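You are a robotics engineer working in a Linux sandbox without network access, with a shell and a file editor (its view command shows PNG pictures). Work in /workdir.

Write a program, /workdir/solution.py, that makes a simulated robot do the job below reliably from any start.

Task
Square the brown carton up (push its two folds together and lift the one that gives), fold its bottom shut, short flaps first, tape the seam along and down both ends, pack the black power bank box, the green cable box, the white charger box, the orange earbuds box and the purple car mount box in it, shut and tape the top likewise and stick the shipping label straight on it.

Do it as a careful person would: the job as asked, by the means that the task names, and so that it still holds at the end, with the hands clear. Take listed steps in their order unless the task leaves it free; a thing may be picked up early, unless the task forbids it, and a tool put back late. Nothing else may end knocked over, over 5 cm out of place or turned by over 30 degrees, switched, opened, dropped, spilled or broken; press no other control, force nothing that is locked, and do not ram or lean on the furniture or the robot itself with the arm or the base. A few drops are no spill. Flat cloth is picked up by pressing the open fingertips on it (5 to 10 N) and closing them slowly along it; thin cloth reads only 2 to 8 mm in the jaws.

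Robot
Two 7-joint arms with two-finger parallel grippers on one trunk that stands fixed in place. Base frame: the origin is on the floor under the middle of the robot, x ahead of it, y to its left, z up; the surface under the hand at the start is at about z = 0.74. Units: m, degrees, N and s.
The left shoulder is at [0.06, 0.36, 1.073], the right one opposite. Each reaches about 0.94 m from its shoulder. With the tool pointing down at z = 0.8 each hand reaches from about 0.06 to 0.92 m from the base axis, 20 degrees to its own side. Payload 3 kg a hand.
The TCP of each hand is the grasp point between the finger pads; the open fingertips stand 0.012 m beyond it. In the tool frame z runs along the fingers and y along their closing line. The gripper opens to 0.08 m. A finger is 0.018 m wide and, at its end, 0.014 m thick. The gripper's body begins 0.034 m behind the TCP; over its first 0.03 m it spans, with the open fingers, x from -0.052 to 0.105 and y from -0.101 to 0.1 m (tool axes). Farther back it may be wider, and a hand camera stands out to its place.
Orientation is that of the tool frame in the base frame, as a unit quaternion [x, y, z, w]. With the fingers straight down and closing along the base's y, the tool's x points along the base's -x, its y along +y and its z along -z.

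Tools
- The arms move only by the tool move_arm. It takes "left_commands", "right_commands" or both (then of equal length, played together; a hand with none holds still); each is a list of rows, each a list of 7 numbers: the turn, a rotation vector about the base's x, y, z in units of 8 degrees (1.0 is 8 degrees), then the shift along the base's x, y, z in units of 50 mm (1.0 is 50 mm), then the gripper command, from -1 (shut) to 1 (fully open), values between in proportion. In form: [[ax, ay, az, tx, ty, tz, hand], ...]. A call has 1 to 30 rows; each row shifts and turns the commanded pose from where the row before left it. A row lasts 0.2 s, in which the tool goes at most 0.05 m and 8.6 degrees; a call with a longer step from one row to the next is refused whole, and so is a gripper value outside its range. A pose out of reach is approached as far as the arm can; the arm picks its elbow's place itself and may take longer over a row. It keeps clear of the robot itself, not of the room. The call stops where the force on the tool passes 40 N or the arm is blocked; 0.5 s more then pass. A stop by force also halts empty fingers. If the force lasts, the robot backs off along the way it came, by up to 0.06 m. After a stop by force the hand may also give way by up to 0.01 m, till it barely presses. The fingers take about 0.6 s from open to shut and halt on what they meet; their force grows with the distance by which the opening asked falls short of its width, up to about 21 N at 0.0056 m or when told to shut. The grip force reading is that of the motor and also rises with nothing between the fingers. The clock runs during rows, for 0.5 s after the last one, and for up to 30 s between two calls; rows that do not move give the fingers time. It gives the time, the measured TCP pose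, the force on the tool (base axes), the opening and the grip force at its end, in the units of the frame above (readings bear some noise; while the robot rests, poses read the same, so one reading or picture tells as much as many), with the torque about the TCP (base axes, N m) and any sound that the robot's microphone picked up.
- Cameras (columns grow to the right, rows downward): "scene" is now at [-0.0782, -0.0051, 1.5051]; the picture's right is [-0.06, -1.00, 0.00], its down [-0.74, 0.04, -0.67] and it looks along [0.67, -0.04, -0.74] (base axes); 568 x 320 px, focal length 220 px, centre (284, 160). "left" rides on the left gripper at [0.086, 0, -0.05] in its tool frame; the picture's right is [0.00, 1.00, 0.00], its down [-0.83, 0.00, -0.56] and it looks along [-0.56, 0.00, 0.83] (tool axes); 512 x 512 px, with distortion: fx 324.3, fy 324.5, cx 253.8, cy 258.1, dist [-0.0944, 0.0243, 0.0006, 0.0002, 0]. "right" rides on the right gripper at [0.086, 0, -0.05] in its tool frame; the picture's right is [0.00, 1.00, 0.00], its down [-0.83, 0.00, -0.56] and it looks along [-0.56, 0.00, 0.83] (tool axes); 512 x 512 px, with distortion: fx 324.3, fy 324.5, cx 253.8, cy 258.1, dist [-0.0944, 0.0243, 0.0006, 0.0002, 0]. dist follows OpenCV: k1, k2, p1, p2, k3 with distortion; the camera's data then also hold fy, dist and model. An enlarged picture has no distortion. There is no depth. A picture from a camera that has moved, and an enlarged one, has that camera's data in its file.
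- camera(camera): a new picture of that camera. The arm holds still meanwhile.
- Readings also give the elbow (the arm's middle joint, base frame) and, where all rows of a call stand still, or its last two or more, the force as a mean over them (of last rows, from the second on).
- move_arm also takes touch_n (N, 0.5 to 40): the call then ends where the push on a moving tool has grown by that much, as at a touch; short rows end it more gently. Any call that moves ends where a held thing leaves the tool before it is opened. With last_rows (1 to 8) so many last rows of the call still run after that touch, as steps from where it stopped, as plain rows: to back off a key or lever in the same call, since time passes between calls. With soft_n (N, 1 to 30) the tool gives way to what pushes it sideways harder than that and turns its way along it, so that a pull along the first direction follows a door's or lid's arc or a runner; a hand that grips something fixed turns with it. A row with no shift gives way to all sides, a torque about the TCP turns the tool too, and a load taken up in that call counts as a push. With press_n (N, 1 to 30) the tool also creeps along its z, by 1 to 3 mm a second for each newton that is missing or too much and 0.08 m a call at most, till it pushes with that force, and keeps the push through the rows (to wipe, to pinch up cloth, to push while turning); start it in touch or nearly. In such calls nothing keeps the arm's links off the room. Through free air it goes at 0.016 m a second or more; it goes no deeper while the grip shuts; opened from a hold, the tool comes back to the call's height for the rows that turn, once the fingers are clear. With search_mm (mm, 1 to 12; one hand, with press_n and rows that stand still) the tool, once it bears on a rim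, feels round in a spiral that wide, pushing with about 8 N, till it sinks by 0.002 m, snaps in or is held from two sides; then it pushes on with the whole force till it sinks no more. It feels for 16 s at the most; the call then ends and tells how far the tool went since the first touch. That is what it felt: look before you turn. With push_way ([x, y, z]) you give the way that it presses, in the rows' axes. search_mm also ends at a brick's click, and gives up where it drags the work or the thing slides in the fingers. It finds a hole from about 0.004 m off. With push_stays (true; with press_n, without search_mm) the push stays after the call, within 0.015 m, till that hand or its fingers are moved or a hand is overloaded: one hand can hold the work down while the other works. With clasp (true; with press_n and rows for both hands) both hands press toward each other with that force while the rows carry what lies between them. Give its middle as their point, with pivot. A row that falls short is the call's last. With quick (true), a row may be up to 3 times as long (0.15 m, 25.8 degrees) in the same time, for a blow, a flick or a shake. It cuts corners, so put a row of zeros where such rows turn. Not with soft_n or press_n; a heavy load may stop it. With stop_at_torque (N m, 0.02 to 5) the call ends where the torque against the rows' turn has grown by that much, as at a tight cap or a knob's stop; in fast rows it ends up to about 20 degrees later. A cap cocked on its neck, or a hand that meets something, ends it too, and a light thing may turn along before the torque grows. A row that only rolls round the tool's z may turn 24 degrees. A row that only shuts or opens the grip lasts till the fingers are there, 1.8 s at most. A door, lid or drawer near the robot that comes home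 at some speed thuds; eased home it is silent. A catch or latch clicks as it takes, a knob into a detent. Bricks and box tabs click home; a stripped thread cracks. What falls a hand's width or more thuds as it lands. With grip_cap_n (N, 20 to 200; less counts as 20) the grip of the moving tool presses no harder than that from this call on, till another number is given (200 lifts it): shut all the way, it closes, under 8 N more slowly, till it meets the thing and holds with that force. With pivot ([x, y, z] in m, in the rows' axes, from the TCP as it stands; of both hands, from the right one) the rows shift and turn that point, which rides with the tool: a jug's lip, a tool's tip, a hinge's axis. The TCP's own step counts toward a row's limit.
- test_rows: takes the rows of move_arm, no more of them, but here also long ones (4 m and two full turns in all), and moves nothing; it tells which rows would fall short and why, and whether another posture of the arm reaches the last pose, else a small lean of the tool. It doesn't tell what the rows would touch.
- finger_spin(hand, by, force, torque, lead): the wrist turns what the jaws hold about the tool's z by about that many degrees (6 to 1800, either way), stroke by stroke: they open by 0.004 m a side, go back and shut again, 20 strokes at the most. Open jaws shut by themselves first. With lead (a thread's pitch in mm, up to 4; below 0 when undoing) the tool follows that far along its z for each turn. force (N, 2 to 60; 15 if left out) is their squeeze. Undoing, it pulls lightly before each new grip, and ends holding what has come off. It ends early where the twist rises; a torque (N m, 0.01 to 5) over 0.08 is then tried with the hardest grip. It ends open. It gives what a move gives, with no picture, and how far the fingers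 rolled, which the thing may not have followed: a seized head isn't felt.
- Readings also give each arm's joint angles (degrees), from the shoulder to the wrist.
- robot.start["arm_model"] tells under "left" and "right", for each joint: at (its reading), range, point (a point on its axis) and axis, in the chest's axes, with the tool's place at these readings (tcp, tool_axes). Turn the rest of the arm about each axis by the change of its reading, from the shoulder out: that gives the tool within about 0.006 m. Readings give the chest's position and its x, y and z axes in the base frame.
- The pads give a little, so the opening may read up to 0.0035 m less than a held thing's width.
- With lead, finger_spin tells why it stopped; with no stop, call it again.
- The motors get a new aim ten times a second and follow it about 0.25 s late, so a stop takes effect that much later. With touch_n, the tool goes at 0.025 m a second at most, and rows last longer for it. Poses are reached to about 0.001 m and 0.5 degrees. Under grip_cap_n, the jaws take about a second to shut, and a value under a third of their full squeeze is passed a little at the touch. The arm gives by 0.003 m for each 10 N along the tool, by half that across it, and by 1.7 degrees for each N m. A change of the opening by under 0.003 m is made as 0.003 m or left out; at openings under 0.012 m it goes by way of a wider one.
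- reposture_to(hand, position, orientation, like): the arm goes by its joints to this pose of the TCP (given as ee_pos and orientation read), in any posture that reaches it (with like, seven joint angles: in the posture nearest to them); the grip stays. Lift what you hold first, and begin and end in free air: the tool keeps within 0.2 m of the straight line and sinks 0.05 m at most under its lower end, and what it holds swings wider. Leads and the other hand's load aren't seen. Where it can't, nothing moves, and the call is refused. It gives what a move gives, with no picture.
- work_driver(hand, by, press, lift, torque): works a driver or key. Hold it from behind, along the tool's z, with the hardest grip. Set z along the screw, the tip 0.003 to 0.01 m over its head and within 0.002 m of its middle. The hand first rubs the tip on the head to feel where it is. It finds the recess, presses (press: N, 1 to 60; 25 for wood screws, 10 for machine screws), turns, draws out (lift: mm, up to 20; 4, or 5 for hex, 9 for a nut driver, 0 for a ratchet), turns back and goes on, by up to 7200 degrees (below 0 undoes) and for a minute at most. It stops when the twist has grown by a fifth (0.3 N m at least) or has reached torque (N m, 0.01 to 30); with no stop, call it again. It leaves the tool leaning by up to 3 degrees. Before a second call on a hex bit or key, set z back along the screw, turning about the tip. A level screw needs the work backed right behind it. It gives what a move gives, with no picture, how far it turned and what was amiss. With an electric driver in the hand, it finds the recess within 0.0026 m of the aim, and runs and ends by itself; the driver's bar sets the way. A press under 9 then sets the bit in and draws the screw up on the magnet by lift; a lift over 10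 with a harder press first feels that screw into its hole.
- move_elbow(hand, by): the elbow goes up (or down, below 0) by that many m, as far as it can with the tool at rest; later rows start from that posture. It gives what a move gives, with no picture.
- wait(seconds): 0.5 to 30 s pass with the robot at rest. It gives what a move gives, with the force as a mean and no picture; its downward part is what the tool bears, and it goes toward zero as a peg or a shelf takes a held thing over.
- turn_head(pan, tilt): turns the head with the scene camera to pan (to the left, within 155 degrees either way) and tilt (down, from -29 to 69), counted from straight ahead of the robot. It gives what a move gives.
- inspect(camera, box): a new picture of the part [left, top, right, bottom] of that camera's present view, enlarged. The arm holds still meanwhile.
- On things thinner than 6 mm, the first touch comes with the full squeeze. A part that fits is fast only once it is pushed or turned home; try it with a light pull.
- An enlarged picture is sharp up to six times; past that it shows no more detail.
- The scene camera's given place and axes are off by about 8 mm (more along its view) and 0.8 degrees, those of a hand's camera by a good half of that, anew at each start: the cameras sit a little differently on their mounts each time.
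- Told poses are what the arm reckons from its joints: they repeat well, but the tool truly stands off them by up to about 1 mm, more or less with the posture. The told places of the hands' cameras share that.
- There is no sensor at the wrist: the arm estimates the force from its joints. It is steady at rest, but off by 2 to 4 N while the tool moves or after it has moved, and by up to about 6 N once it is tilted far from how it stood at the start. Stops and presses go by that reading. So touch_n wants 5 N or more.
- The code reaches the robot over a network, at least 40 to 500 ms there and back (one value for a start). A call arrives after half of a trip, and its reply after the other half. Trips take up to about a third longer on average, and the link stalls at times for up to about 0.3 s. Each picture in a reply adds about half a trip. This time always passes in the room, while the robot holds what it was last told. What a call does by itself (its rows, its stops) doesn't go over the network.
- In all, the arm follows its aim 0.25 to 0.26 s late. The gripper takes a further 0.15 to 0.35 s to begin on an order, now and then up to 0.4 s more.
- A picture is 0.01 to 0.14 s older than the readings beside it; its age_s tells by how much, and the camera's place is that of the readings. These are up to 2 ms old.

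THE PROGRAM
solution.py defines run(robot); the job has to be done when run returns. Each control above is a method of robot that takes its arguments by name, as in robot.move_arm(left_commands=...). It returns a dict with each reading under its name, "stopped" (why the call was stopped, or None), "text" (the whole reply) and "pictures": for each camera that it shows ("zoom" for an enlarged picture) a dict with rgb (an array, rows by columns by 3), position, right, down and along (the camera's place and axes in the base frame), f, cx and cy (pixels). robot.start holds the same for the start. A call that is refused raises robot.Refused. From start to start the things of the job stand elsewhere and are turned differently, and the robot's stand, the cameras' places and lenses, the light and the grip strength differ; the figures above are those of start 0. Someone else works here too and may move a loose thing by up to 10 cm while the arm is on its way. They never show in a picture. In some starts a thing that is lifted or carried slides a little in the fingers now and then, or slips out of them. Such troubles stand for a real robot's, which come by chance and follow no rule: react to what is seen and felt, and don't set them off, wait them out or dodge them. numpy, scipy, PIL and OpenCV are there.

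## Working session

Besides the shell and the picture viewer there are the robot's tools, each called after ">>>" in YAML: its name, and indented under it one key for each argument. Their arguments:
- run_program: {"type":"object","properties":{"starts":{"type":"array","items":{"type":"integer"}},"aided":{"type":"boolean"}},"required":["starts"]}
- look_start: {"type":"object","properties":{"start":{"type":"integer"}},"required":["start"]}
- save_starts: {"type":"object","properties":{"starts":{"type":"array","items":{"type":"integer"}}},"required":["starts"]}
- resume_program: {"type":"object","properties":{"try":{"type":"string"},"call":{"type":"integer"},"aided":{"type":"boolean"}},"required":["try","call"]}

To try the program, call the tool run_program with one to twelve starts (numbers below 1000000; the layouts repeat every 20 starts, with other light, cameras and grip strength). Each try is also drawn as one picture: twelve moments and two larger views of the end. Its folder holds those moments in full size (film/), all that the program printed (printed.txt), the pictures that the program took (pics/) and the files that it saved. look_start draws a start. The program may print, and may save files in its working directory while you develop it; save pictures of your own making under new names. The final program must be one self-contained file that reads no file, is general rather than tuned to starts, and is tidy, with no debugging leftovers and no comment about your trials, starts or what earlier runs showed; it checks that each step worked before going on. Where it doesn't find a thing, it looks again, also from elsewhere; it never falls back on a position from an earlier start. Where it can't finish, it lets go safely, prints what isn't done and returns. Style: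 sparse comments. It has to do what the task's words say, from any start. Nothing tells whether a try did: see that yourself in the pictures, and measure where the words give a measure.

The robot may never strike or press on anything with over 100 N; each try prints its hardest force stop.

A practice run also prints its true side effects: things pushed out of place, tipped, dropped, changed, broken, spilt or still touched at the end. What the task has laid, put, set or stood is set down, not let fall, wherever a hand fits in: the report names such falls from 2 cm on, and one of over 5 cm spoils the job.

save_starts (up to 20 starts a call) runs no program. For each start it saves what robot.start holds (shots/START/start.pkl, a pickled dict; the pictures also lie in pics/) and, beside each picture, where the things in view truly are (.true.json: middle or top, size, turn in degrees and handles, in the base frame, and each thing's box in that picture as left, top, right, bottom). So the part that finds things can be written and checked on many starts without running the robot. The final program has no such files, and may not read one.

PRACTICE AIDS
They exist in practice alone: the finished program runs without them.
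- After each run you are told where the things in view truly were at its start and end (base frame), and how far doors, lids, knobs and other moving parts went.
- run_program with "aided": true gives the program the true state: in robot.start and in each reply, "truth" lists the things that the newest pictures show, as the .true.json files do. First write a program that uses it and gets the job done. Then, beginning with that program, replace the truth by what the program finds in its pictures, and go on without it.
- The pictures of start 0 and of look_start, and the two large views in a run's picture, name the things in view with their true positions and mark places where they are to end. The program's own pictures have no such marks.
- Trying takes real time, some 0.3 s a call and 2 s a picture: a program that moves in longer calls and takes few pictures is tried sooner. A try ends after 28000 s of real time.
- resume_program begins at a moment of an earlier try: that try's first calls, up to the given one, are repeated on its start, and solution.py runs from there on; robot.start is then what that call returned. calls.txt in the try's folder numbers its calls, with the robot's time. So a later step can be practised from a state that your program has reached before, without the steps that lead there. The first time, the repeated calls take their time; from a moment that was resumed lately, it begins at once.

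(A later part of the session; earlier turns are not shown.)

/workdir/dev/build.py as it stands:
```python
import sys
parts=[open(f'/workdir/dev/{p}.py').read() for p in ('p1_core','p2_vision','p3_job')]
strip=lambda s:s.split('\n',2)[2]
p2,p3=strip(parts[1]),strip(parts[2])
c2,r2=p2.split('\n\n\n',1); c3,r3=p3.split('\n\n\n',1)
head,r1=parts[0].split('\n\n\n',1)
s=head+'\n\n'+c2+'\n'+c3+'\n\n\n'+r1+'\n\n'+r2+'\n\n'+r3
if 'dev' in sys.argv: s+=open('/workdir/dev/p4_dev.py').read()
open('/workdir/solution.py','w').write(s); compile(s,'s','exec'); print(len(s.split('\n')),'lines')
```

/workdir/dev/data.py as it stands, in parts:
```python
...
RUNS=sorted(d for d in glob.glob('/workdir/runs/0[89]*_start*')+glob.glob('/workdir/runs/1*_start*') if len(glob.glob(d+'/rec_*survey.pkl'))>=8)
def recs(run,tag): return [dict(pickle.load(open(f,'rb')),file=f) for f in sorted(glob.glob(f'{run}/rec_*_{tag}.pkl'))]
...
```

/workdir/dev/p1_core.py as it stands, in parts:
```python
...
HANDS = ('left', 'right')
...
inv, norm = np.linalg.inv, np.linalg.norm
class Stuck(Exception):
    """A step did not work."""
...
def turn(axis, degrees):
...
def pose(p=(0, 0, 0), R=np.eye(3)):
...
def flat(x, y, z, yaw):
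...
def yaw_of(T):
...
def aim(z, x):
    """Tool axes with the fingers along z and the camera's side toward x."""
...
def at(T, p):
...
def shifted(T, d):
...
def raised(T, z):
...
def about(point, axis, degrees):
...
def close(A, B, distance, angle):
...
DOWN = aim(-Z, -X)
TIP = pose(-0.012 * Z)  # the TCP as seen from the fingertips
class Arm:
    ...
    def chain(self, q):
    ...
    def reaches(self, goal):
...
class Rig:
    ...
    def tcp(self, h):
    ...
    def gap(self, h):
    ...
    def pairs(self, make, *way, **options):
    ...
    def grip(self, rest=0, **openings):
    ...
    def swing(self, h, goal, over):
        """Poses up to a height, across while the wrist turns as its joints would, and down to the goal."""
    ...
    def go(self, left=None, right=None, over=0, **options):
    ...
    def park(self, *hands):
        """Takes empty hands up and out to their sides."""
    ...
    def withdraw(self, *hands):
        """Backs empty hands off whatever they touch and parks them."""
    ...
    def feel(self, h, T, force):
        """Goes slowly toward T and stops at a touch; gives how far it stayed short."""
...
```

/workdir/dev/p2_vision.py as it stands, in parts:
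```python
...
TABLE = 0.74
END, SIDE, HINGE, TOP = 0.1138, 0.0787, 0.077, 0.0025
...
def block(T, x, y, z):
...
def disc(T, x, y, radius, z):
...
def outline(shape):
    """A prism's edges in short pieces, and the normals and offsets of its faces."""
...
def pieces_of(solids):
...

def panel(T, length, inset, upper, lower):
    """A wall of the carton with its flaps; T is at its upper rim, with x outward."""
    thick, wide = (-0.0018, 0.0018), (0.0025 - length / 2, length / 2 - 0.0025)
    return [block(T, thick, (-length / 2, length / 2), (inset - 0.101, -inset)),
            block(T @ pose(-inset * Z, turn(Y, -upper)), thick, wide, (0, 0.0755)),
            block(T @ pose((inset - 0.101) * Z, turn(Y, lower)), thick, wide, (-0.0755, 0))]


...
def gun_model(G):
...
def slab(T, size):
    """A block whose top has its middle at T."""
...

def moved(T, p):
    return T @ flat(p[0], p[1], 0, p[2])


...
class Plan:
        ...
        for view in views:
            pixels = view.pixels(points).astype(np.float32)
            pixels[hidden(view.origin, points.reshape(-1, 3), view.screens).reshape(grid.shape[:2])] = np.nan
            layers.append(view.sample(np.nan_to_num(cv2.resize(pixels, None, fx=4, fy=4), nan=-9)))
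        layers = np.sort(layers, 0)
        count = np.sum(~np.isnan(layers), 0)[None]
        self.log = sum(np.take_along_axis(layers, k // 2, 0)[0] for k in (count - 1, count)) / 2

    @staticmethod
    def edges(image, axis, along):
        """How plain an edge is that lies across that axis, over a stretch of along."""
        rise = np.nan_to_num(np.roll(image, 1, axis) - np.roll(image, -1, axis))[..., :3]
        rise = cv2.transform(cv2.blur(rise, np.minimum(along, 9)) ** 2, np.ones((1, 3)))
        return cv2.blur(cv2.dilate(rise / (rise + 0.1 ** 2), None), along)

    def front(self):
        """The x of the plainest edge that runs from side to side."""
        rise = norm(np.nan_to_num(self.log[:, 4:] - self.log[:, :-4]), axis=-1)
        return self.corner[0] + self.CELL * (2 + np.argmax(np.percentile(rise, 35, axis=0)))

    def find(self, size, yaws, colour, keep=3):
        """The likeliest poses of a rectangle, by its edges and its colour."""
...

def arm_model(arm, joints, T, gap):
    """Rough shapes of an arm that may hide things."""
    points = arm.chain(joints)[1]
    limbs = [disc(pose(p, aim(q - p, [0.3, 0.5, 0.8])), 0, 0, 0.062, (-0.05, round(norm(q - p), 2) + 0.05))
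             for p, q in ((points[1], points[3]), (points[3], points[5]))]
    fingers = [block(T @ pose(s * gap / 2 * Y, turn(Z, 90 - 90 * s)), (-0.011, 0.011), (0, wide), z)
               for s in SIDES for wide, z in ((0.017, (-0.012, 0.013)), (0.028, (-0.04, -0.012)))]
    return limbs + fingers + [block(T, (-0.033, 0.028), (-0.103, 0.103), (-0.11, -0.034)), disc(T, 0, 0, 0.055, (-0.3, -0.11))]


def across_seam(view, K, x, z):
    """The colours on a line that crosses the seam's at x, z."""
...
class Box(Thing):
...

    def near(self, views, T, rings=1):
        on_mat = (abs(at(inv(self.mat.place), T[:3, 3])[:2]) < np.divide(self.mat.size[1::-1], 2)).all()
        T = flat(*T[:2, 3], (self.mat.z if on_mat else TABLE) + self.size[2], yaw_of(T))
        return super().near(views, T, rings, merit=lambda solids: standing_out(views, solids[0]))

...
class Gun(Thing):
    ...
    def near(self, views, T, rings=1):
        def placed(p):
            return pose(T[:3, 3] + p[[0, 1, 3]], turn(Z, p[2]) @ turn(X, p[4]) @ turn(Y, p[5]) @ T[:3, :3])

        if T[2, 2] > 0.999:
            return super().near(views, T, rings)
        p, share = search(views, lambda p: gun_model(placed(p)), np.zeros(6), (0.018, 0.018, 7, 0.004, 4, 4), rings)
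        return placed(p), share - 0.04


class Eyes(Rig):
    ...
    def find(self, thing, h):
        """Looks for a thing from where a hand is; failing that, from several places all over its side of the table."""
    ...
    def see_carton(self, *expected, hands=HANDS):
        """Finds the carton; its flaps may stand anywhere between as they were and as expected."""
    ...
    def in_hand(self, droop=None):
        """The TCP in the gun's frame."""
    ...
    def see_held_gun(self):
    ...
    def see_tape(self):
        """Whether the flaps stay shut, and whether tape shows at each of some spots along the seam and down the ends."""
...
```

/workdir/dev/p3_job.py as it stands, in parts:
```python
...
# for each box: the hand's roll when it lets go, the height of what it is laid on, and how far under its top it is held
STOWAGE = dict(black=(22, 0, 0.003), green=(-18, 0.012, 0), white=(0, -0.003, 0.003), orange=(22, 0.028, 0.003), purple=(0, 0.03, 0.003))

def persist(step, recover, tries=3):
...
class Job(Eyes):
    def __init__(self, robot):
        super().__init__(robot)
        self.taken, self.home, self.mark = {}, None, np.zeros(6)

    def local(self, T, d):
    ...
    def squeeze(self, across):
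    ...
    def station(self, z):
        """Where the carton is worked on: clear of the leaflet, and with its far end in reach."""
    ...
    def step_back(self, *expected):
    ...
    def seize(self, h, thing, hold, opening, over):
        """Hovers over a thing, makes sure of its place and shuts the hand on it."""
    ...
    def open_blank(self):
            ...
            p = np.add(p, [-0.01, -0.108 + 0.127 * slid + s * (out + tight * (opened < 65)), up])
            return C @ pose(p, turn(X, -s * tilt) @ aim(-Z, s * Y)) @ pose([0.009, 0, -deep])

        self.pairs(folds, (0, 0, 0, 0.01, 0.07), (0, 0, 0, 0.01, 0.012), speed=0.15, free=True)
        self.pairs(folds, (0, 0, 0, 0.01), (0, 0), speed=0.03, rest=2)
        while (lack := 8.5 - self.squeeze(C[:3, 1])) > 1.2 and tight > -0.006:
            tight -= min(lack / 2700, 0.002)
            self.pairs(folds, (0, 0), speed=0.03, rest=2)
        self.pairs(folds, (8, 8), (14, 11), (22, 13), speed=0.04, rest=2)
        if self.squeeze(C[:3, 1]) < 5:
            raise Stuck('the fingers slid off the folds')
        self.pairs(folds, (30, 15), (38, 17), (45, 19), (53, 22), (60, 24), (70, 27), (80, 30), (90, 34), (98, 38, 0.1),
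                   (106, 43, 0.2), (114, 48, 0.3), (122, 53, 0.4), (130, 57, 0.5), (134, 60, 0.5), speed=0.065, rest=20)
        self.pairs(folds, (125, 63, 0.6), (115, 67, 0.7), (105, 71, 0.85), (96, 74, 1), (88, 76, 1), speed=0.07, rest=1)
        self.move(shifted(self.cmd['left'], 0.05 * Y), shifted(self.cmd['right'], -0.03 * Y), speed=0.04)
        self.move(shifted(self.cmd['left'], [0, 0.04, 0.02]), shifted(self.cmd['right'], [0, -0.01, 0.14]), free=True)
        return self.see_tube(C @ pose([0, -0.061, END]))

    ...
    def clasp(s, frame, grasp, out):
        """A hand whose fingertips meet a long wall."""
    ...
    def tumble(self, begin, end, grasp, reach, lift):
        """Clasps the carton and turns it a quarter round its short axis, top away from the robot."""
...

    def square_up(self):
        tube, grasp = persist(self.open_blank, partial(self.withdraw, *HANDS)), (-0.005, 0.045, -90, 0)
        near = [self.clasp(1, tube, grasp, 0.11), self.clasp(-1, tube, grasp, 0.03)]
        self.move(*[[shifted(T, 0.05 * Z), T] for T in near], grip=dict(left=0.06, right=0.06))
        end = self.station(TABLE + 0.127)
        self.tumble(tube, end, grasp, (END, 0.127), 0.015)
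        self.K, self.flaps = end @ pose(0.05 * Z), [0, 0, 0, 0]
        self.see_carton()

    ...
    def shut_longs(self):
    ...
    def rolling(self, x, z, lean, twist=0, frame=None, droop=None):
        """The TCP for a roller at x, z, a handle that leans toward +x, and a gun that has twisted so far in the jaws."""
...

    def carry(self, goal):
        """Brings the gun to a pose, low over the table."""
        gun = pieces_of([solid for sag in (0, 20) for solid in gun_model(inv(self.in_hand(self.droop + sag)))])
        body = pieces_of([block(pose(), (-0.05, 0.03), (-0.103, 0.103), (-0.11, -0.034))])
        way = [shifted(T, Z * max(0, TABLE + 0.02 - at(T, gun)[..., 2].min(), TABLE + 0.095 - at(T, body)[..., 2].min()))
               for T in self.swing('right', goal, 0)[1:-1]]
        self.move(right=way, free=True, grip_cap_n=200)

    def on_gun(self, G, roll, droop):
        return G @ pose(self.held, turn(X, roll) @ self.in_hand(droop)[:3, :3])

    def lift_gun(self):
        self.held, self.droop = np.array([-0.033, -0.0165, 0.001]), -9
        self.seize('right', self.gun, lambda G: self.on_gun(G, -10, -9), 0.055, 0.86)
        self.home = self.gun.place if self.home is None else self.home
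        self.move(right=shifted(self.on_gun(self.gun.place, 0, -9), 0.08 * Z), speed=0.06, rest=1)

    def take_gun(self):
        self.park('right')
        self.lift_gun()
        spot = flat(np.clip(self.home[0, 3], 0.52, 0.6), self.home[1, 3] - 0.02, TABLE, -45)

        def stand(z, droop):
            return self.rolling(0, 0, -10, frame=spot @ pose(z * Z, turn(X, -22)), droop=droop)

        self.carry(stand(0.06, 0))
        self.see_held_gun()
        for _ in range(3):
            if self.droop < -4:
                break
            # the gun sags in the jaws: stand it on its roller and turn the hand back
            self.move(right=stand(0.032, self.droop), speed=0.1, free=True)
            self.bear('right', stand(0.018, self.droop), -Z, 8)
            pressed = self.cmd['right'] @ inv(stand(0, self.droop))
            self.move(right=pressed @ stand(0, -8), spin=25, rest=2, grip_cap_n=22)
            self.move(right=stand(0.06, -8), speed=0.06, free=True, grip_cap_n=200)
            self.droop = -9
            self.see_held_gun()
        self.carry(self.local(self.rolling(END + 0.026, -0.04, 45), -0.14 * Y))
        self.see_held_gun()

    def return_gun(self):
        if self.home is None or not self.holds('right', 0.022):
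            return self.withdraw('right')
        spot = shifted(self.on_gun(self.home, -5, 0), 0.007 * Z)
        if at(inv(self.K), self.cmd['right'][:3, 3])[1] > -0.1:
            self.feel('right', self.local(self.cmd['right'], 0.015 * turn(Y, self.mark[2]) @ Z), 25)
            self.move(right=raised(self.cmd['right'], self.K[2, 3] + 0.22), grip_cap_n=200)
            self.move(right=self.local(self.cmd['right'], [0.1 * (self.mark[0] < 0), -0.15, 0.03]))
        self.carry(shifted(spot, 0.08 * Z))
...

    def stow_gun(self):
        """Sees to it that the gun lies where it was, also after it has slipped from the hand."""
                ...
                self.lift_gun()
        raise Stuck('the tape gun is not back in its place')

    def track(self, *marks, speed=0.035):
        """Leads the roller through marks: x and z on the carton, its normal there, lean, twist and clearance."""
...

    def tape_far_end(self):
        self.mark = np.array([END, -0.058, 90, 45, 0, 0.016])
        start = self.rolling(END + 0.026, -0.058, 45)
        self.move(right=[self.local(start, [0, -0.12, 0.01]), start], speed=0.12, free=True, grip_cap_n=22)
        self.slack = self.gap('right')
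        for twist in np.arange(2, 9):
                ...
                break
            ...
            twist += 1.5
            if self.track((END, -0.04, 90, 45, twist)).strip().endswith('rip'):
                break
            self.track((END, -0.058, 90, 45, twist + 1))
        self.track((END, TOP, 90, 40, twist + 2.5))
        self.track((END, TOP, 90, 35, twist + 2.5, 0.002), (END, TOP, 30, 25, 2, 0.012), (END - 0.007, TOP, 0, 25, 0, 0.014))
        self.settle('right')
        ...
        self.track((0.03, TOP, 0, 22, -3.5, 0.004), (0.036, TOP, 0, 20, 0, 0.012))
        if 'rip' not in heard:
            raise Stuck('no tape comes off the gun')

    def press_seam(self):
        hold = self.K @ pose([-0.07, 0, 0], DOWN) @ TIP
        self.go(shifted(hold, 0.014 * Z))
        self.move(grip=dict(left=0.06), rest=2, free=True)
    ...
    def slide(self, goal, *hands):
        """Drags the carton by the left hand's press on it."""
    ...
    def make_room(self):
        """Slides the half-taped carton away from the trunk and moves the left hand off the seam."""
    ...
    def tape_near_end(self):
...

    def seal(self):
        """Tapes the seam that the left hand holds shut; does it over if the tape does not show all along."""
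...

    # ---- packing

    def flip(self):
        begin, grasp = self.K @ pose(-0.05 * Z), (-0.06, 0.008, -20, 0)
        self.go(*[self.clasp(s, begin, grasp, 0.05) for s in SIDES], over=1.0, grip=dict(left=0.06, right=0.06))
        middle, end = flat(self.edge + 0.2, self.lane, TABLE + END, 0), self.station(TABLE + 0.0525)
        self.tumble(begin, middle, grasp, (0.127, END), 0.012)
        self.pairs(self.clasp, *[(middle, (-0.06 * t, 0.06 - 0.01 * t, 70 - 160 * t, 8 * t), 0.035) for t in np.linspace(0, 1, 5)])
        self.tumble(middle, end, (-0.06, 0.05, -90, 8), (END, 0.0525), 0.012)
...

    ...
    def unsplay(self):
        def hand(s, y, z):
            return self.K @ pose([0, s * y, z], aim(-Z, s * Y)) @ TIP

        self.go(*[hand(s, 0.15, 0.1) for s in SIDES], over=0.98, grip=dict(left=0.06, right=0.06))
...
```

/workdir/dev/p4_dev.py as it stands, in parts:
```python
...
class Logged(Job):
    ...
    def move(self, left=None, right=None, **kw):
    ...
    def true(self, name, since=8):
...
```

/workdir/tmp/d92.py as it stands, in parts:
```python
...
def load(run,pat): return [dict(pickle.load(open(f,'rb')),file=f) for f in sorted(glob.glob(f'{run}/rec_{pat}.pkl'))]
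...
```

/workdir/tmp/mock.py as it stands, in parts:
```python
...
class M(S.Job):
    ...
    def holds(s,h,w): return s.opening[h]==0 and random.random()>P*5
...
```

```bash
cd /workdir; python3 - <<'EOF'
import re
p='dev/p2_vision.py'; s=open(p).read()
def rep(a,b,n=1):
    global s
    assert s.count(a)==n,(a,s.count(a))
    s=s.replace(a,b)
rep("return placed(p), share - 0.04","return placed(p), share - 0.08")
rep('''def arm_model(arm, joints, T, gap):
    """Rough shapes of an arm that may hide things."""
    points = arm.chain(joints)[1]
    limbs = [disc(pose(p, aim(q - p, [0.3, 0.5, 0.8])), 0, 0, 0.062, (-0.05, round(norm(q - p), 2) + 0.05))
             for p, q in ((points[1], points[3]), (points[3], points[5]))]
    fingers = [block(T @ pose(s * gap / 2 * Y, turn(Z, 90 - 90 * s)), (-0.011, 0.011), (0, wide), z)
               for s in SIDES for wide, z in ((0.017, (-0.012, 0.013)), (0.028, (-0.04, -0.012)))]
    return limbs + fingers + [block(T, (-0.033, 0.028), (-0.103, 0.103), (-0.11, -0.034)), disc(T, 0, 0, 0.055, (-0.3, -0.11))]


''','')
rep('''def moved(T, p):''','''def hand_model(T, gap):
    fingers = [block(T @ pose(s * gap / 2 * Y, turn(Z, 90 - 90 * s)), (-0.011, 0.011), (0, wide), z)
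               for s in SIDES for wide, z in ((0.017, (-0.012, 0.013)), (0.028, (-0.04, -0.012)))]
    return fingers + [block(T, (-0.033, 0.028), (-0.103, 0.103), (-0.11, -0.034)), disc(T, 0, 0, 0.055, (-0.3, -0.11))]


def arm_model(arm, joints, T, gap):
    points = arm.chain(joints)[1]
    return hand_model(T, gap) + [disc(pose(p, aim(q - p, [0.3, 0.5, 0.8])), 0, 0, 0.062, (-0.05, round(norm(q - p), 2) + 0.05))
                                 for p, q in ((points[1], points[3]), (points[3], points[5]))]


def moved(T, p):''')
rep('''def panel(T, length''','''def clearance(points, solids):
    return min((at(inv(T), points) @ outline(shape)[1].T - outline(shape)[2]).max(-1).min() for T, shape in solids)


def panel(T, length''')
open(p,'w').write(s)

p='dev/p3_job.py'; s=open(p).read()
rep("green=(-18, 0.012, 0)","green=(-18, 0.008, 0)")
rep("self.taken, self.home, self.mark = {}, None, np.zeros(6)","self.taken, self.mark = {}, np.zeros(6)")
rep('''        self.pairs(folds, (8, 8), (14, 11), (22, 13), speed=0.04, rest=2)
        if self.squeeze(C[:3, 1]) < 5:
            raise Stuck('the fingers slid off the folds')
        self.pairs(folds, (30, 15), (38, 17), (45, 19), (53, 22), (60, 24), (70, 27), (80, 30), (90, 34), (98, 38, 0.1),
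                   (106, 43, 0.2), (114, 48, 0.3), (122, 53, 0.4), (130, 57, 0.5), (134, 60, 0.5), speed=0.065, rest=20)
''','''        self.pairs(folds, (8, 8), (14, 11), (22, 13), speed=0.04, rest=2)
        for step in ((30, 15), (38, 17), (45, 19), (53, 22), (60, 24)):
            if self.squeeze(C[:3, 1]) < 4:
                raise Stuck('the fingers slid off the folds')
            self.pairs(folds, step, speed=0.02, rest=2)
        self.pairs(folds, (70, 27), (80, 30), (90, 34), (98, 38, 0.1), (106, 43, 0.2), (114, 48, 0.3), (122, 53, 0.4),
                   (130, 57, 0.5), (134, 60, 0.5), speed=0.065, rest=20)
''')
rep('''    def square_up(self):
        tube, grasp = persist(self.open_blank, partial(self.withdraw, *HANDS)), (-0.005, 0.045, -90, 0)
''','''    def leave_folds(self):
        for h, s in zip(HANDS, SIDES):
            self.feel(h, shifted(self.tcp(h), s * 0.02 * Y), 20)
        self.withdraw(*HANDS)

    def square_up(self):
        tube, grasp = persist(self.open_blank, self.leave_folds), (-0.005, 0.045, -90, 0)
''')
a=s.index("    def carry(self, goal):"); b=s.index("    def take_gun(self):")
s=s[:a]+'''    def carry(self, goal):
        """Brings the gun to a pose, low over the table."""
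        gun = pieces_of([solid for sag in (0, 20) for solid in gun_model(inv(self.in_hand(self.droop + sag)))])
        body = pieces_of([block(pose(), (-0.05, 0.03), (-0.103, 0.103), (-0.11, -0.034)), disc(pose(), 0, 0, 0.035, (-0.28, -0.2))])
        way = [shifted(T, Z * max(0, TABLE + 0.02 - at(T, gun)[..., 2].min(), TABLE + 0.095 - at(T, body)[..., 2].min()))
               for T in self.swing('right', goal, 0)[1:-1]]
        self.move(right=way, free=True, grip_cap_n=200)

    def on_gun(self, G, roll, droop):
        return G @ pose(self.held, turn(X, roll) @ self.in_hand(droop)[:3, :3])

    def roomiest(self, poses, *others):
        """The first of these poses that the right hand reaches with room to spare, else the one with the most room."""
        def room(T):
            return min(0.004, clearance(at(T, hand), things), at(T, hand)[..., 2].min() - TABLE)

        hand = pieces_of(hand_model(pose(), 0.055) + [block(pose(), (-0.052, 0.11), (-0.02, 0.02), (-0.085, -0.044))])
        carton, feeder = slab(self.K, (2 * SIDE, 2 * END, 0.2)), slab(self.label.place @ pose(0.026 * X), (0.118, 0.12, 0.08))
        leaflet = block(pose([self.edge + 0.42, 0, TABLE], turn(Y, 15)), (0, 0.1), (-0.5, 0.5), (0, 0.28))
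        things = [carton, feeder, leaflet, *hand_model(self.tcp('left'), self.gap('left')), *others]
        ranked = sorted(poses, key=room, reverse=True)
        return next(filter(self.arms['right'].reaches, ranked[:15]), ranked[0])

    def hold_gun(self, G):
        """The grasp for taping; for a gun that has fallen, any that gets round its handle."""
        ways = product((0, 180), (0, 0.025, 0.05, 0.075), (-9, 12, -30), (-10, 0, 10))
        return self.roomiest([G @ pose(self.held - back * X, turn(X, roll - Gun.roll(G)) @ turn(Y, -droop) @ turn(Z, side) @ DOWN)
                              for side, back, droop, roll in ways], *gun_model(G)[1:])

    def right_gun(self, G, grasp):
        """Drags a fallen gun toward its place, tips it toward its proper side and lets it go."""
        middle, roll = at(G, [0, -0.0165, 0]), Gun.roll(G)
        swerve = np.clip((yaw_of(self.home) - yaw_of(G) + 180) % 360 - 180, -30, 30)
        drags = [shifted(about(middle, Z, swerve * k) @ grasp, (self.home[:3, 3] - middle) * [t, t, 0] + 0.008 * Z)
                 for t, k in product((1, 0.5), (1, -1, 0))]
        with suppress(Stuck):
            T = self.roomiest(drags)
            self.move(right=[shifted(grasp, 0.008 * Z), T], speed=0.05, spin=20)
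            if roll:
                axis = (T @ inv(grasp) @ G)[:3, 0] * [1, 1, 0]
                T = self.roomiest([shifted(about(T[:3, 3], axis, tip) @ T, up * Z) for up in np.arange(0.04, 0.17, 0.015)
                                   for tip in ((100, -100) if abs(roll) > 90 else (-0.6 * roll,))])
                self.move(right=[raised(self.cmd['right'], T[2, 3]), T], speed=0.08, spin=25)
        self.gun.place = self.cmd['right'] @ inv(grasp) @ G
        self.grip(right=0.07, rest=4)
        self.feel('right', self.cmd['right'] @ pose(-0.06 * Z), 20)
        self.park('right')

    def lift_gun(self):
        self.held, self.droop = np.array([-0.033, -0.0165, 0.001]), -9
        for _ in range(5):
            grasp, G = self.seize('right', self.gun, self.hold_gun, 0.055, 0.95), self.gun.place
            if close(grasp, self.on_gun(G, 0, -9), 0.005, 15):
                self.move(right=shifted(self.on_gun(G, 0, -9), 0.08 * Z), speed=0.06, rest=1)
                if not close(G, self.home, 0.12, 40):
                    self.go(right=shifted(self.on_gun(self.home, 0, -9), 0.1 * Z), over=1.0)
                return
            self.right_gun(G, grasp)
            self.find(self.gun, 'right')
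        raise Stuck('the tape gun cannot be picked up')

'''+s[b:]
rep('''-0.14 * Y))
        self.see_held_gun()
''','''-0.14 * Y))
        self.see_held_gun()
        if self.held[0] < -0.053:
            raise Stuck('the tape gun has slid in the jaws')
''')
rep('''        if self.home is None or not self.holds('right', 0.022):
            return self.withdraw('right')
        spot = shifted(self.on_gun(self.home, -5, 0), 0.007 * Z)
''','''        if not self.holds('right', 0.022):
            return self.withdraw('right')
        spot = raised(shifted(self.on_gun(self.home, -5, 0), 0.005 * Z), TABLE + 0.039)
''')
rep('''        raise Stuck('the tape gun is not back in its place')
''','''        print('The tape gun is not back in its place.')
        self.park('right')
''')
rep('''    def tape_far_end(self):
        self.mark = np.array([END, -0.058, 90, 45, 0, 0.016])
        start = self.rolling(END + 0.026, -0.058, 45)
        self.move(right=[self.local(start, [0, -0.12, 0.01]), start], speed=0.12, free=True, grip_cap_n=22)
''','''    def hear_tape(self, heard, part):
        """Tape rips off the roll, except where some lies already."""
        if 'rip' not in heard and part not in self.laid:
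            raise Stuck(f'no tape comes off on the {part}')
        self.laid.add(part)

    def tape_far_end(self):
        self.mark = np.array([END, -0.058, 90, 45, 0, 0.016])
        start = self.rolling(END + 0.026, -0.058, 45)
        self.move(right=[raised(start, self.cmd['right'][2, 3]), start], speed=0.12, free=True, grip_cap_n=22)
''')
rep('''            if self.track((END, -0.04, 90, 45, twist)).strip().endswith('rip'):
                break
            self.track((END, -0.058, 90, 45, twist + 1))
        self.track((END, TOP, 90, 40, twist + 2.5))
        self.track((END, TOP, 90, 35''','''            if self.track((END, -0.04, 90, 45, twist)).strip().endswith('rip'):
                break
            self.track((END, -0.058, 90, 45, twist + 1))
        self.hear_tape(self.heard + self.track((END, TOP, 90, 40, twist + 2.5)), 'far wall')
        self.track((END, TOP, 90, 35''')
rep('''        if 'rip' not in heard:
            raise Stuck('no tape comes off the gun')

    def press_seam(self):
        hold = self.K @ pose([-0.07, 0, 0], DOWN) @ TIP
''','''        self.hear_tape(heard, 'flaps')

    def press_seam(self, x=-0.07):
        hold = self.K @ pose([x, 0, 0], DOWN) @ TIP
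''')
a=s.index("    def seal(self):"); b=s.index("    # ---- packing")
s=s[:a]+'''    def begin_seam(self):
        if not close(self.K, self.station(self.K[2, 3]), 0.03, 8):
            self.slide(self.station(self.K[2, 3]), 'left')
            self.see_carton()
        self.take_gun()
        self.tape_far_end()

    def start_over(self):
        self.return_gun()
        self.park('right')
        self.see_carton()
        if self.load('left')[2] < 4 or abs(at(inv(self.K), self.tcp('left')[:3, 3])[1]) > 0.012:
            self.step_back(55, 55)
            self.shut_longs()

    def fetch_back(self):
        """Drags the shut carton to the station by its far half, since a pull at the near end would tip it."""
        for _ in range(3):
            if not close(self.K, self.station(self.K[2, 3]), 0.012, 4):
                self.press_seam(0.05)
                self.slide(self.station(self.K[2, 3]), 'left')
                self.move(shifted(self.cmd['left'], 0.04 * Z))
                self.see_carton()
        self.press_seam()

    def seal(self):
        """Tapes the seam that the left hand holds shut; does it over if the tape does not show all along."""
        self.laid = set()
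        for trial in range(3):
            persist(self.begin_seam, self.start_over, 7)
            try:
                self.make_room()
                self.tape_near_end()
            except Stuck as why:
                print(f'Taping was cut short: {why}')
            self.stow_gun()
            self.withdraw('left')
            shut, spots = self.see_tape()
            if all(spots):
                return
            if trial < 2:
                (self.fetch_back if shut else self.shut_longs)()
        raise Stuck('the tape does not lie all along the seam')

'''+s[b:]
rep('''        begin, grasp = self.K @ pose(-0.05 * Z), (-0.06, 0.008, -20, 0)
        self.go(*[self.clasp(s, begin, grasp, 0.05) for s in SIDES], over=1.0, grip=dict(left=0.06, right=0.06))
        middle, end = flat(self.edge + 0.2, self.lane, TABLE + END, 0), self.station(TABLE + 0.0525)
        self.tumble(begin, middle, grasp, (0.127, END), 0.012)
''','''        def stand_on_end():
            begin, grasp = self.K @ pose(-0.05 * Z), (-0.06, 0.008, -20, 0)
            self.go(*[self.clasp(s, begin, grasp, 0.05) for s in SIDES], over=1.0, grip=dict(left=0.06, right=0.06))
            self.tumble(begin, middle, grasp, (0.127, END), 0.012)

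        middle, end = flat(self.edge + 0.2, self.lane, TABLE + END, 0), self.station(TABLE + 0.0525)
        persist(stand_on_end, self.step_back)
''')
rep('''            return self.K @ pose([0, s * y, z], aim(-Z, s * Y)) @ TIP
''','''            return self.K @ pose([0, s * y, z], turn(X, -s * 10) @ aim(-Z, s * Y)) @ TIP
''')
open(p,'w').write(s)

p='dev/p2_vision.py'; s=open(p).read()
rep('''    def near(self, views, T, rings=1):
        def placed(p):''','''    @staticmethod
    def roll(T):
        return 90 * round(np.arctan2(T[2, 1], T[2, 2]) / np.radians(90))

    def near(self, views, T, rings=1):
        def placed(p):''')
open(p,'w').write(s)
EOF
python3 dev/build.py; ls shots | tr '\n' ' '; cat tmp/d92.py; grep -n "open_blank" -A22 runs/092_start104/log.txt | head -60 | cut -c1-220
```

```text
1559 lines
0 1 10 11 12 13 14 15 16 17 18 19 2 3 4 5 6 7 8 9 import sys,pickle,glob,os,time; sys.path.insert(0,'/workdir/dev')
from data import *
def load(run,pat): return [dict(pickle.load(open(f,'rb')),file=f) for f in sorted(glob.glob(f'{run}/rec_{pat}.pkl'))]
def last_fix(run): return load(run,'02[2-9]_*')[0]['fix']
def stock(run):
    R=[r for r in load(run,'0[012]*') if r['stage']=='survey']; fix=last_fix(run); t={}
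    for r in R: t.update(r['truth'])
    return [v for r in R for v in views_of(r,fix)],t
def pics(run,pat,out,cols=3,w=520):
    ims=[lab(cv2.resize(p['rgb'],(w,int(w*p['rgb'].shape[0]/p['rgb'].shape[1]))),os.path.basename(r['file'])[4:-4]+' '+p['cam']) for r in load(run,pat) for p in r['pics']]
    sheet(ims,out,cols)
19:===== open_blank  #21 21:51:55
20-#22 t53 centre_blank:941 | l [0.655,0.186,0.863] e[0,0,1] 0d F[-0.4,-1.0,-1.4] g40.1 q[16,28,1,112,-1,40,-74] | r [0.652,-0.054,0.865] e[-1,0,0] 0d F[0.1,0.9,-0.3] g40.1 q[34,35,-8,100,6,45,-66] 
21-   saw flat [0.654,0.14] -0 s0.50 err [-1,0] -0.2 t0 
22-#26 t56 centre_blank:946 | l [0.655,0.185,0.774] e[0,0,0] 0d F[-0.4,1.2,0.3] g40.1 q[16,39,1,110,-1,31,-73] | r [0.654,-0.054,0.778] e[1,0,0] 0d F[-0.3,-0.1,0.5] g40.1 q[34,45,-7,98,8,38,-68] 
23-#27 t57 centre_blank:947 | l [0.655,0.186,0.762] e[0,1,3] 0d F[0.1,1.1,5.8] g40.1 | r [0.653,-0.054,0.765] e[0,1,3] 0d F[-2.0,0.8,7.3] g39.8 
24-#28 t59 centre_blank:948 | l [0.612,0.187,0.762] e[1,0,3] 0d F[4.4,0.7,5.7] g39.6 | r [0.612,-0.054,0.765] e[1,0,3] 0d F[3.1,-0.5,5.1] g39.6 
25-#29 t60 centre_blank:949 | l [0.61,0.186,0.862] e[-1,0,0] 0d F[-1.1,-1.2,-0.4] g40.1 q[17,23,1,122,0,35,-72] | r [0.61,-0.054,0.864] e[-1,0,0] 0d F[0.1,0.1,0.8] g40.1 q[36,30,-7,110,6,41,-64] 
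26-   saw flat [0.612,0.141] 0 s0.52 err [-1,0] 0.2 t0 
27:#33 t64 open_blank:969 | l [0.603,0.269,0.765] e[1,0,0] 0d F[0.7,1.6,0.2] g40.1 q[9,32,0,125,0,23,-80] | r [0.604,-0.134,0.768] e[1,-1,0] 0d F[1.1,0.9,-0.6] g40.1 q[34,37,-10,115,2,31,-67] 
28:#34 t66 open_blank:970 | l [0.602,0.261,0.753] e[0,3,0] 0d F[1.3,5.7,0.9] g40.1 | r [0.604,-0.125,0.755] e[0,-2,0] 0d F[-0.9,-8.5,1.4] g40.1 
29:#35 t68 open_blank:973 | l [0.602,0.261,0.753] e[0,3,0] 0d F[1.3,5.7,1.2] g40.1 | r [0.604,-0.125,0.755] e[0,-2,0] 0d F[-1.0,-9.2,1.6] g40.1 
30:#36 t70 open_blank:974 | l [0.602,0.258,0.802] e[0,6,0] 0d F[0.5,10.7,0.6] g40.1 | r [0.603,-0.128,0.775] e[0,-6,-2] 1d F[-1.0,-13.4,-2.1] g40.1 
31-   extra {'stopped': 'stopped in row 6 (right hand): the force on the tool passed its limit at 40 N (the readings are from after the stop); the commanded pose is now the me'}
32:#37 t72 open_blank:977 | l [0.601,0.254,0.816] e[-1,36,-118] 37d F[-0.2,1.5,1.4] g40.1 q[13,25,-1,126,0,28,-79] | r [0.603,-0.119,0.802] e[0,-163,-86] 25d F[-0.7,-5.0,-1.8] g40.1 q[32,33,-7,117,7,32,-71] 
33:   !! open_blank Stuck('stopped in row 6 (right hand): the force on the tool passed its limit at 40 N (the readings are from after the stop); the commanded pose is now the measured one') 
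34-#38 t74 feel:277 | l [0.602,0.254,0.847] e[1,0,0] 0d F[0.6,1.8,-0.6] g40.1 
35-#39 t76 feel:277 | r [0.603,-0.119,0.832] e[0,-1,0] 0d F[-0.4,-4.6,-2.6] g40.1 
36-   !! #40 heard thud, thud, thud, thud
37-#40 t81 park:260 | l [0.42,0.378,1.131] e[0,-2,1] 0d F[0.5,-0.3,0.1] g40.1 q[-4,-36,1,144,1,72,-4] | r [0.42,-0.379,1.13] e[0,1,1] 0d F[-0.4,0.5,0.4] g40.1 q[10,-37,-11,144,-7,72,3] thud, thud, thud, thud
38-#41 repose right [-12, -36, 8, 144, 5, 72, -8] [-12, -36, 8, 144, 5, 72, -8] None
39:===== open_blank  #41 21:53:32
40-#42 t87 centre_blank:941 | l [0.613,0.185,0.862] e[1,0,0] 0d F[0.6,-0.7,-0.1] g40.1 q[10,23,8,121,-5,36,-68] | r [0.613,-0.054,0.864] e[0,0,-1] 0d F[1.9,0.6,1.5] g40.1 q[9,32,21,108,-17,42,-51] 
41-   saw flat [0.612,0.141] 0 s0.28 err [352,-152] -24.8 t170 
42:   !! open_blank Stuck('the flat carton is not in sight') 
43-#47 t92 feel:277 | l [0.612,0.185,0.892] e[-1,0,0] 0d F[-0.7,0.7,-0.9] g40.1 
44-#48 t94 feel:277 | r [0.613,-0.054,0.894] e[0,0,0] 0d F[-2.5,-1.9,-1.0] g40.1 
45-#49 t99 park:260 | l [0.419,0.38,1.13] e[-1,0,0] 0d F[-0.2,-0.8,0.9] g40.1 q[-7,-36,3,144,2,72,-5] | r [0.42,-0.38,1.13] e[0,1,0] 0d F[-2.1,-0.7,-0.6] g40.1 q[-13,-36,8,144,6,72,-8] 
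46:===== open_blank  #49 21:54:10
47-#50 t104 centre_blank:941 | l [0.612,0.185,0.862] e[0,0,0] 0d F[0.4,0.9,0.1] g40.1 q[8,23,9,121,-6,36,-68] | r [0.613,-0.054,0.865] e[0,0,0] 0d F[0.5,0.6,-0.3] g40.1 q[8,32,22,108,-17,43,-50] 
48-   saw flat [0.612,0.141] 0 s0.29 
49:   !! open_blank Stuck('the flat carton is not in sight') 
50-===== let_go  #54 21:54:28
51-#55 t108 feel:277 | r [0.613,-0.053,0.895] e[0,0,0] 0d F[-0.4,-0.8,-0.5] g40.1 
52-#56 t114 park:260 | r [0.42,-0.38,1.13] e[0,1,0] 0d F[0.4,-0.6,0.0] g40.1 q[-15,-36,10,144,6,72,-9] 
53-#57 t115 park:260 | r [0.42,-0.38,1.13] e[0,-1,0] 0d F[0.5,0.2,-0.2] g40.1 q[-15,-36,10,144,6,72,-9] 
54-#58 t117 feel:277 | l [0.612,0.186,0.892] e[0,0,-1] 0d F[0.8,0.1,-2.9] g40.1 
55-#59 t122 park:260 | l [0.42,0.38,1.129] e[-1,0,-1] 0d F[-1.2,1.5,-0.2] g40.1 q[-9,-36,5,144,3,72,-6] 
```

```bash
cd /workdir; python3 - <<'EOF'
import json,glob
f=sorted(glob.glob('shots/0/pics/*.true.json'))
print(f)
for g in f:
    d=json.load(open(g)); d=d if isinstance(d,list) else d.get('things',d)
    for t in d:
        if any(k in t['name'] for k in('gun','label','feeder','mat','leaflet')): print({k:v for k,v in t.items() if k!='box'})
EOF
sed -n 1,42p dev/data.py
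```

```text
['shots/0/pics/000_left.true.json', 'shots/0/pics/000_right.true.json', 'shots/0/pics/000_scene.true.json']
{'name': 'shipping label', 'centre': [0.578, -0.502, 0.815], 'size': [0.076, 0.114, 0.0], 'yaw': -92.0, 'tilt': 0, 'foot_top_z': [0.814, 0.816]}
{'name': 'picking mat', 'centre': [0.591, 0.306, 0.744], 'size': [0.23, 0.33, 0.008], 'yaw': -90.0, 'tilt': 0, 'foot_top_z': [0.74, 0.748]}
{'name': 'shipping label', 'centre': [0.578, -0.502, 0.815], 'size': [0.076, 0.114, 0.0], 'yaw': -92.0, 'tilt': 0, 'foot_top_z': [0.814, 0.816]}
{'name': 'picking mat', 'centre': [0.591, 0.306, 0.744], 'size': [0.23, 0.33, 0.008], 'yaw': -90.0, 'tilt': 0, 'foot_top_z': [0.74, 0.748]}
{'name': 'shipping label', 'centre': [0.578, -0.502, 0.815], 'size': [0.076, 0.114, 0.0], 'yaw': -92.0, 'tilt': 0, 'foot_top_z': [0.814, 0.816]}
{'name': 'picking mat', 'centre': [0.591, 0.306, 0.744], 'size': [0.23, 0.33, 0.008], 'yaw': -90.0, 'tilt': 0, 'foot_top_z': [0.74, 0.748]}
import sys,pickle,glob,os,time; sys.path.insert(0,'/workdir/dev')
from p2_vision import *
from sheet import sheet,lab
np.set_printoptions(precision=4,suppress=True,linewidth=200)
RUNS=sorted(d for d in glob.glob('/workdir/runs/0[89]*_start*')+glob.glob('/workdir/runs/1*_start*') if len(glob.glob(d+'/rec_*survey.pkl'))>=8)
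def recs(run,tag): return [dict(pickle.load(open(f,'rb')),file=f) for f in sorted(glob.glob(f'{run}/rec_*_{tag}.pkl'))]
def fix_of(run):
    f=run+'/fix.pkl'
    if not os.path.exists(f): pickle.dump(calibrate([View(p['cam'],p) for r in recs(run,'survey') for p in r['pics']]),open(f,'wb'))
    return pickle.load(open(f,'rb'))
_s0=pickle.load(open('/workdir/shots/0/start.pkl','rb'))
ARMS={h:Arm(_s0['arm_model'][h],pose(_s0['chest position'],np.array(_s0['chest axes']).T)) for h in HANDS}
def views_of(r,fix):
    scr=[s for h in HANDS for s in arm_model(ARMS[h],r['joints'][h],r['tcp'][h],r['gap'][h])]
    return [View(p['cam'],p,fix[p['cam']],scr) for p in r['pics']]
def draw(v,solids,col=(0,255,0),im=None,up=2,screens=()):
    im=cv2.resize(v.rgb,None,fx=up,fy=up,interpolation=cv2.INTER_CUBIC) if im is None else im
    e=pieces_of(solids); ok=~hidden(v.origin,e.mean(1),solids+v.screens+list(screens)); px=v.pixels(e[ok])
    for a,b in px[v.shows(px,-50).all(1)]:
        a,b=a+.15*(b-a),b+.15*(a-b)
        cv2.line(im,tuple((((a+.5)*up-.5)*16).astype(int)),tuple((((b+.5)*up-.5)*16).astype(int)),col,1,cv2.LINE_AA,4)
    return im
def err(A,B):
    D=inv(B)@A; return np.r_[D[:2,3]*1000,yaw_of(D)].round(1)
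def show(log): return np.clip(np.exp(np.nan_to_num(log))-12,0,255).astype(np.uint8)
def survey_of(run):
    fix=fix_of(run); R=recs(run,'survey'); t={}
    for r in R: t.update(r['truth'])
    return [v for r in R for v in views_of(r,fix)],t
def tag(run): return run[-11:].split('/')[-1].replace('_start','.')
def true_carton(r):
    seen,old=r['truth'],r['guess']; z=old[2,3]; flaps=[np.nan]*4; K=None; shear=np.nan
    if 'brown carton inside' in seen:
        t=seen['brown carton inside']; K=flat(*t['top'][:2],z,(t['yaw']+90)%180-90)
    elif 'brown carton' in seen:
        t=seen['brown carton']; F=flat(*t['centre'][:2],z,(t['yaw']+90)%180-90); K=F@pose([0,-0.076*np.sign((inv(old)@F)[1,3]),0])
    if K is None: return None,flaps
    for n,f in seen.items():
        if n.endswith('flap'):
            c=at(inv(K),f.get('centre',f.get('top')))
            if ('bottom' in n)==(z>0.88): flaps[(0 if c[1]>0 else 1) if 'back' in n or 'front' in n else (2 if c[0]<0 else 3)]=f['now']
    return K,flaps
```

```bash
cd /workdir; cat > tmp/room1.py <<'EOF'
import sys,pickle,glob; sys.path.insert(0,'/workdir/dev')
from data import *
import p3_job as J
class R: start=pickle.load(open('/workdir/shots/0/start.pkl','rb'))
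j=J.Job(R())
seen=set()
for run in RUNS:
    st=int(run.split('start')[1])%20
    if st in seen: continue
    t={}
    for r in recs(run,'survey'): t.update(r['truth'])
    if not all(k in t for k in ('red tape gun','shipping label','picking mat')): continue
    seen.add(st)
    g,l,m=t['red tape gun'],t['shipping label'],t['picking mat']
    c,h=np.array(g['centre']),np.array(g['handles'][0]); d=c-h
    yaw=np.degrees(np.arctan2(d[1],d[0])-np.arctan2(.0165,.088))
    G=flat(*c[:2],.769,yaw); j.label.place=flat(*l['centre'][:2],.8155,(l['yaw']+135)%90-45)
    j.edge=m['centre'][0]-.205; j.bound=m['centre'][1]-.115; j.lane=np.clip(0,j.bound-.27,j.bound-.21)
    out=[]
    for z in (.917,.843):
        j.K=j.station(z); T=j.K@pose([-.07,0,0],DOWN)@TIP
        j.now=dict(j.now,left_ee_pos=T[:3,3],left_orientation=Rotation.from_matrix(T[:3,:3]).as_quat(),left_finger_gap=.02)
        j.held,j.droop=np.array([-0.033, -0.0165, 0.001]),-9
        t0=time.time(); H=j.hold_gun(G); dt=time.time()-t0
        N=j.on_gun(G,-10,-9)
        hand = pieces_of(hand_model(pose(), 0.055) + [block(pose(), (-0.052, 0.11), (-0.02, 0.02), (-0.085, -0.044))])
        P=at(N,hand)
        cl=[clearance(P,[s]) for s in (slab(j.label.place @ pose(0.026 * X), (0.118, 0.12, 0.08)),*gun_model(G)[1:])]+[P[...,2].min()-TABLE]
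        out.append((close(H,N,1e-4,.1),np.round(np.array(cl)*1000).astype(int).tolist(),round(dt,2)))
    print(st,G[:2,3].round(3),round(yaw),out)
EOF
python3 tmp/room1.py
```

```text
0 [ 0.6   -0.319] 11 [(np.False_, [8, -6, 2, 100, 8], 0.08), (np.False_, [8, -6, 2, 100, 8], 0.07)]
3 [ 0.596 -0.371] 14 [(np.False_, [7, -6, 2, 100, 8], 0.09), (np.False_, [7, -6, 2, 100, 8], 0.08)]
4 [ 0.68  -0.235] 10 [(np.False_, [0, -6, 2, 100, 8], 0.09), (np.False_, [0, -6, 2, 100, 8], 0.09)]
9 [ 0.568 -0.194] 5 [(np.False_, [0, -6, 2, 100, 8], 0.1), (np.False_, [0, -6, 2, 100, 8], 0.09)]
15 [ 0.633 -0.176] 8 [(np.False_, [0, -6, 2, 100, 8], 0.09), (np.False_, [0, -6, 2, 100, 8], 0.09)]
18 [ 0.691 -0.31 ] 8 [(np.False_, [10, -6, 2, 100, 8], 0.07), (np.False_, [10, -6, 2, 100, 8], 0.07)]
1 [ 0.53  -0.335] 10 [(np.False_, [0, -6, 2, 100, 8], 0.08), (np.False_, [0, -6, 2, 100, 8], 0.08)]
2 [ 0.63  -0.235] 10 [(np.False_, [0, -6, 2, 100, 8], 0.1), (np.False_, [0, -6, 2, 100, 8], 0.1)]
5 [ 0.523 -0.318] 6 [(np.False_, [6, -6, 2, 100, 8], 0.07), (np.False_, [6, -6, 2, 100, 8], 0.07)]
6 [ 0.695 -0.22 ] 10 [(np.False_, [8, -6, 2, 100, 8], 0.07), (np.False_, [8, -6, 2, 100, 8], 0.07)]
7 [ 0.639 -0.301] 8 [(np.False_, [23, -6, 2, 100, 8], 0.07), (np.False_, [23, -6, 2, 100, 8], 0.07)]
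10 [ 0.531 -0.335] 6 [(np.False_, [0, -6, 2, 100, 8], 0.09), (np.False_, [0, -6, 2, 100, 8], 0.09)]
11 [ 0.63  -0.285] 10 [(np.False_, [0, -6, 2, 100, 8], 0.1), (np.False_, [0, -6, 2, 100, 8], 0.1)]
12 [ 0.523 -0.262] 8 [(np.False_, [20, -6, 2, 100, 8], 0.07), (np.False_, [20, -6, 2, 100, 8], 0.07)]
17 [ 0.499 -0.308] 11 [(np.False_, [21, -6, 2, 100, 8], 0.07), (np.False_, [21, -6, 2, 100, 8], 0.07)]
```

```bash
cd /workdir; python3 - <<'EOF'
p='dev/p3_job.py'; s=open(p).read()
a=s.index("    def roomiest(self"); b=s.index("    def right_gun(self")
s=s[:a]+'''    def room(self, T, *others):
        """How far the right hand at T stays from what stands round it."""
        hand = pieces_of(hand_model(T, 0.055) + [block(T, (-0.052, 0.11), (-0.02, 0.02), (-0.085, -0.044))])
        carton, feeder = slab(self.K, (2 * SIDE, 2 * END, 0.2)), slab(self.label.place @ pose(0.026 * X), (0.118, 0.12, 0.08))
        leaflet = block(pose([self.edge + 0.42, 0, TABLE], turn(Y, 15)), (0, 0.1), (-0.5, 0.5), (0, 0.28))
        things = [carton, feeder, leaflet, *hand_model(self.tcp('left'), self.gap('left')), *others]
        return min(clearance(hand, things), hand[..., 2].min() - TABLE)

    def roomiest(self, poses, *others):
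        """The first of these poses that the right hand reaches with room to spare, else the one with the most room."""
        ranked = sorted(poses, key=lambda T: -min(self.room(T, *others), 0.004))
        return next(filter(self.arms['right'].reaches, ranked[:15]), ranked[0])

    def hold_gun(self, G):
        """The grasp for taping; where the gun lies badly for that, any that gets round its handle."""
        usual, roll = self.on_gun(G, -10, -9), Gun.roll(G)
        if not roll and self.room(usual) > -0.005 and self.arms['right'].reaches(usual):
            return usual
        ways = product((0, 180), (-0.045, -0.07, -0.095, -0.12), (0, 0.01), (0, 20, -25), (0, -12, 12))
        return self.roomiest([G @ pose([u, -0.0165, 0], turn(X, -roll)) @ pose(up * Z, turn(X, lean) @ turn(Y, -droop) @ turn(Z, side) @ DOWN)
                              for side, u, up, droop, lean in ways], *gun_model(G)[1:])

'''+s[b:]
s=s.replace("if close(grasp, self.on_gun(G, 0, -9), 0.005, 15):","if close(grasp, self.on_gun(G, -10, -9), 0.001, 1):")
open(p,'w').write(s)
EOF
cat >> tmp/room1.py <<'EOF'
print('random falls')
rng=np.random.default_rng(0)
import collections; C=collections.Counter()
j.home=G
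for n in range(120):
    roll,pitch,h=Gun.RESTS[n%4]; yaw=rng.uniform(-180,180)
    Gn=flat(G[0,3]+rng.uniform(-.05,.15),G[1,3]+rng.uniform(-.03,.12),TABLE+h,yaw)@pose(R=turn(Y,-pitch)@turn(X,roll))@pose([.088,.0165,0])@pose([-.03,0,0])
    j.K=j.station((.917,.843)[n%2]); T=j.K@pose([-.07,0,0],DOWN)@TIP
    j.now=dict(j.now,left_ee_pos=T[:3,3],left_orientation=Rotation.from_matrix(T[:3,:3]).as_quat())
    P=pieces_of(gun_model(Gn))
    if clearance(P,[slab(j.K,(2*SIDE,2*END,.2)),slab(j.label.place @ pose(0.026 * X), (0.118, 0.12, 0.08))])<0 or P[...,0].max()>j.edge+.41: continue
    t0=time.time(); H=j.hold_gun(Gn); dt=time.time()-t0
    g=inv(Gn)@H
    print(roll,round(yaw),Gn[:2,3].round(2),'u',g[0,3].round(3),'tilt',round(np.degrees(np.arccos(-H[2,2]))),'room',round(j.room(H,*gun_model(Gn)[1:])*1000),j.arms['right'].reaches(H),round(dt,1))
EOF
python3 tmp/room1.py | cut -c1-150 | sed 's/np.True_/T/g'
```

```text
0 [ 0.6   -0.319] 11 [(T, [8, -6, 2, 100, 8], 0.02), (T, [8, -6, 2, 100, 8], 0.02)]
3 [ 0.596 -0.371] 14 [(T, [7, -6, 2, 100, 8], 0.02), (T, [7, -6, 2, 100, 8], 0.02)]
4 [ 0.68  -0.235] 10 [(T, [0, -6, 2, 100, 8], 0.02), (T, [0, -6, 2, 100, 8], 0.02)]
9 [ 0.568 -0.194] 5 [(T, [0, -6, 2, 100, 8], 0.02), (T, [0, -6, 2, 100, 8], 0.02)]
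15 [ 0.633 -0.176] 8 [(T, [0, -6, 2, 100, 8], 0.02), (T, [0, -6, 2, 100, 8], 0.02)]
18 [ 0.691 -0.31 ] 8 [(T, [10, -6, 2, 100, 8], 0.02), (T, [10, -6, 2, 100, 8], 0.02)]
1 [ 0.53  -0.335] 10 [(T, [0, -6, 2, 100, 8], 0.02), (T, [0, -6, 2, 100, 8], 0.02)]
2 [ 0.63  -0.235] 10 [(T, [0, -6, 2, 100, 8], 0.02), (T, [0, -6, 2, 100, 8], 0.02)]
5 [ 0.523 -0.318] 6 [(T, [6, -6, 2, 100, 8], 0.02), (T, [6, -6, 2, 100, 8], 0.02)]
6 [ 0.695 -0.22 ] 10 [(T, [8, -6, 2, 100, 8], 0.02), (T, [8, -6, 2, 100, 8], 0.02)]
7 [ 0.639 -0.301] 8 [(T, [23, -6, 2, 100, 8], 0.02), (T, [23, -6, 2, 100, 8], 0.02)]
10 [ 0.531 -0.335] 6 [(T, [0, -6, 2, 100, 8], 0.02), (T, [0, -6, 2, 100, 8], 0.02)]
11 [ 0.63  -0.285] 10 [(T, [0, -6, 2, 100, 8], 0.02), (T, [0, -6, 2, 100, 8], 0.02)]
12 [ 0.523 -0.262] 8 [(T, [20, -6, 2, 100, 8], 0.02), (T, [20, -6, 2, 100, 8], 0.02)]
17 [ 0.499 -0.308] 11 [(T, [21, -6, 2, 100, 8], 0.02), (T, [21, -6, 2, 100, 8], 0.02)]
random falls
0 49 [ 0.53 -0.28] u -0.033 tilt 13 room -6 True 0.0
-90 157 [ 0.56 -0.31] u -0.045 tilt 24 room 9 True 0.2
-90 -135 [ 0.54 -0.28] u -0.045 tilt 21 room 19 True 0.2/workdir/tmp/room1.py:44: RuntimeWarning: invalid value encountered in arccos
  print(roll,round(yaw),Gn[:2,3].round(2),'u',g[0,3].round(3),'tilt',round(np.degrees(np.arccos(-H[2,2]))),'room',round(j.room(H,*gun_model(Gn)[1:])*1000),j.arms['right'].reaches(H),round(dt,1))
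Traceback (most recent call last):
  File "/workdir/tmp/room1.py", line 44, in <module>
    print(roll,round(yaw),Gn[:2,3].round(2),'u',g[0,3].round(3),'tilt',round(np.degrees(np.arccos(-H[2,2]))),'room',round(j.room(H,*gun_model(Gn)[1:])*1000),j.arms['right'].reaches(H),round(dt,1))
                                                                       ~~~~~^^^^^^^^^^^^^^^^^^^^^^^^^^^^^^^^
ValueError: cannot convert float NaN to integer
```

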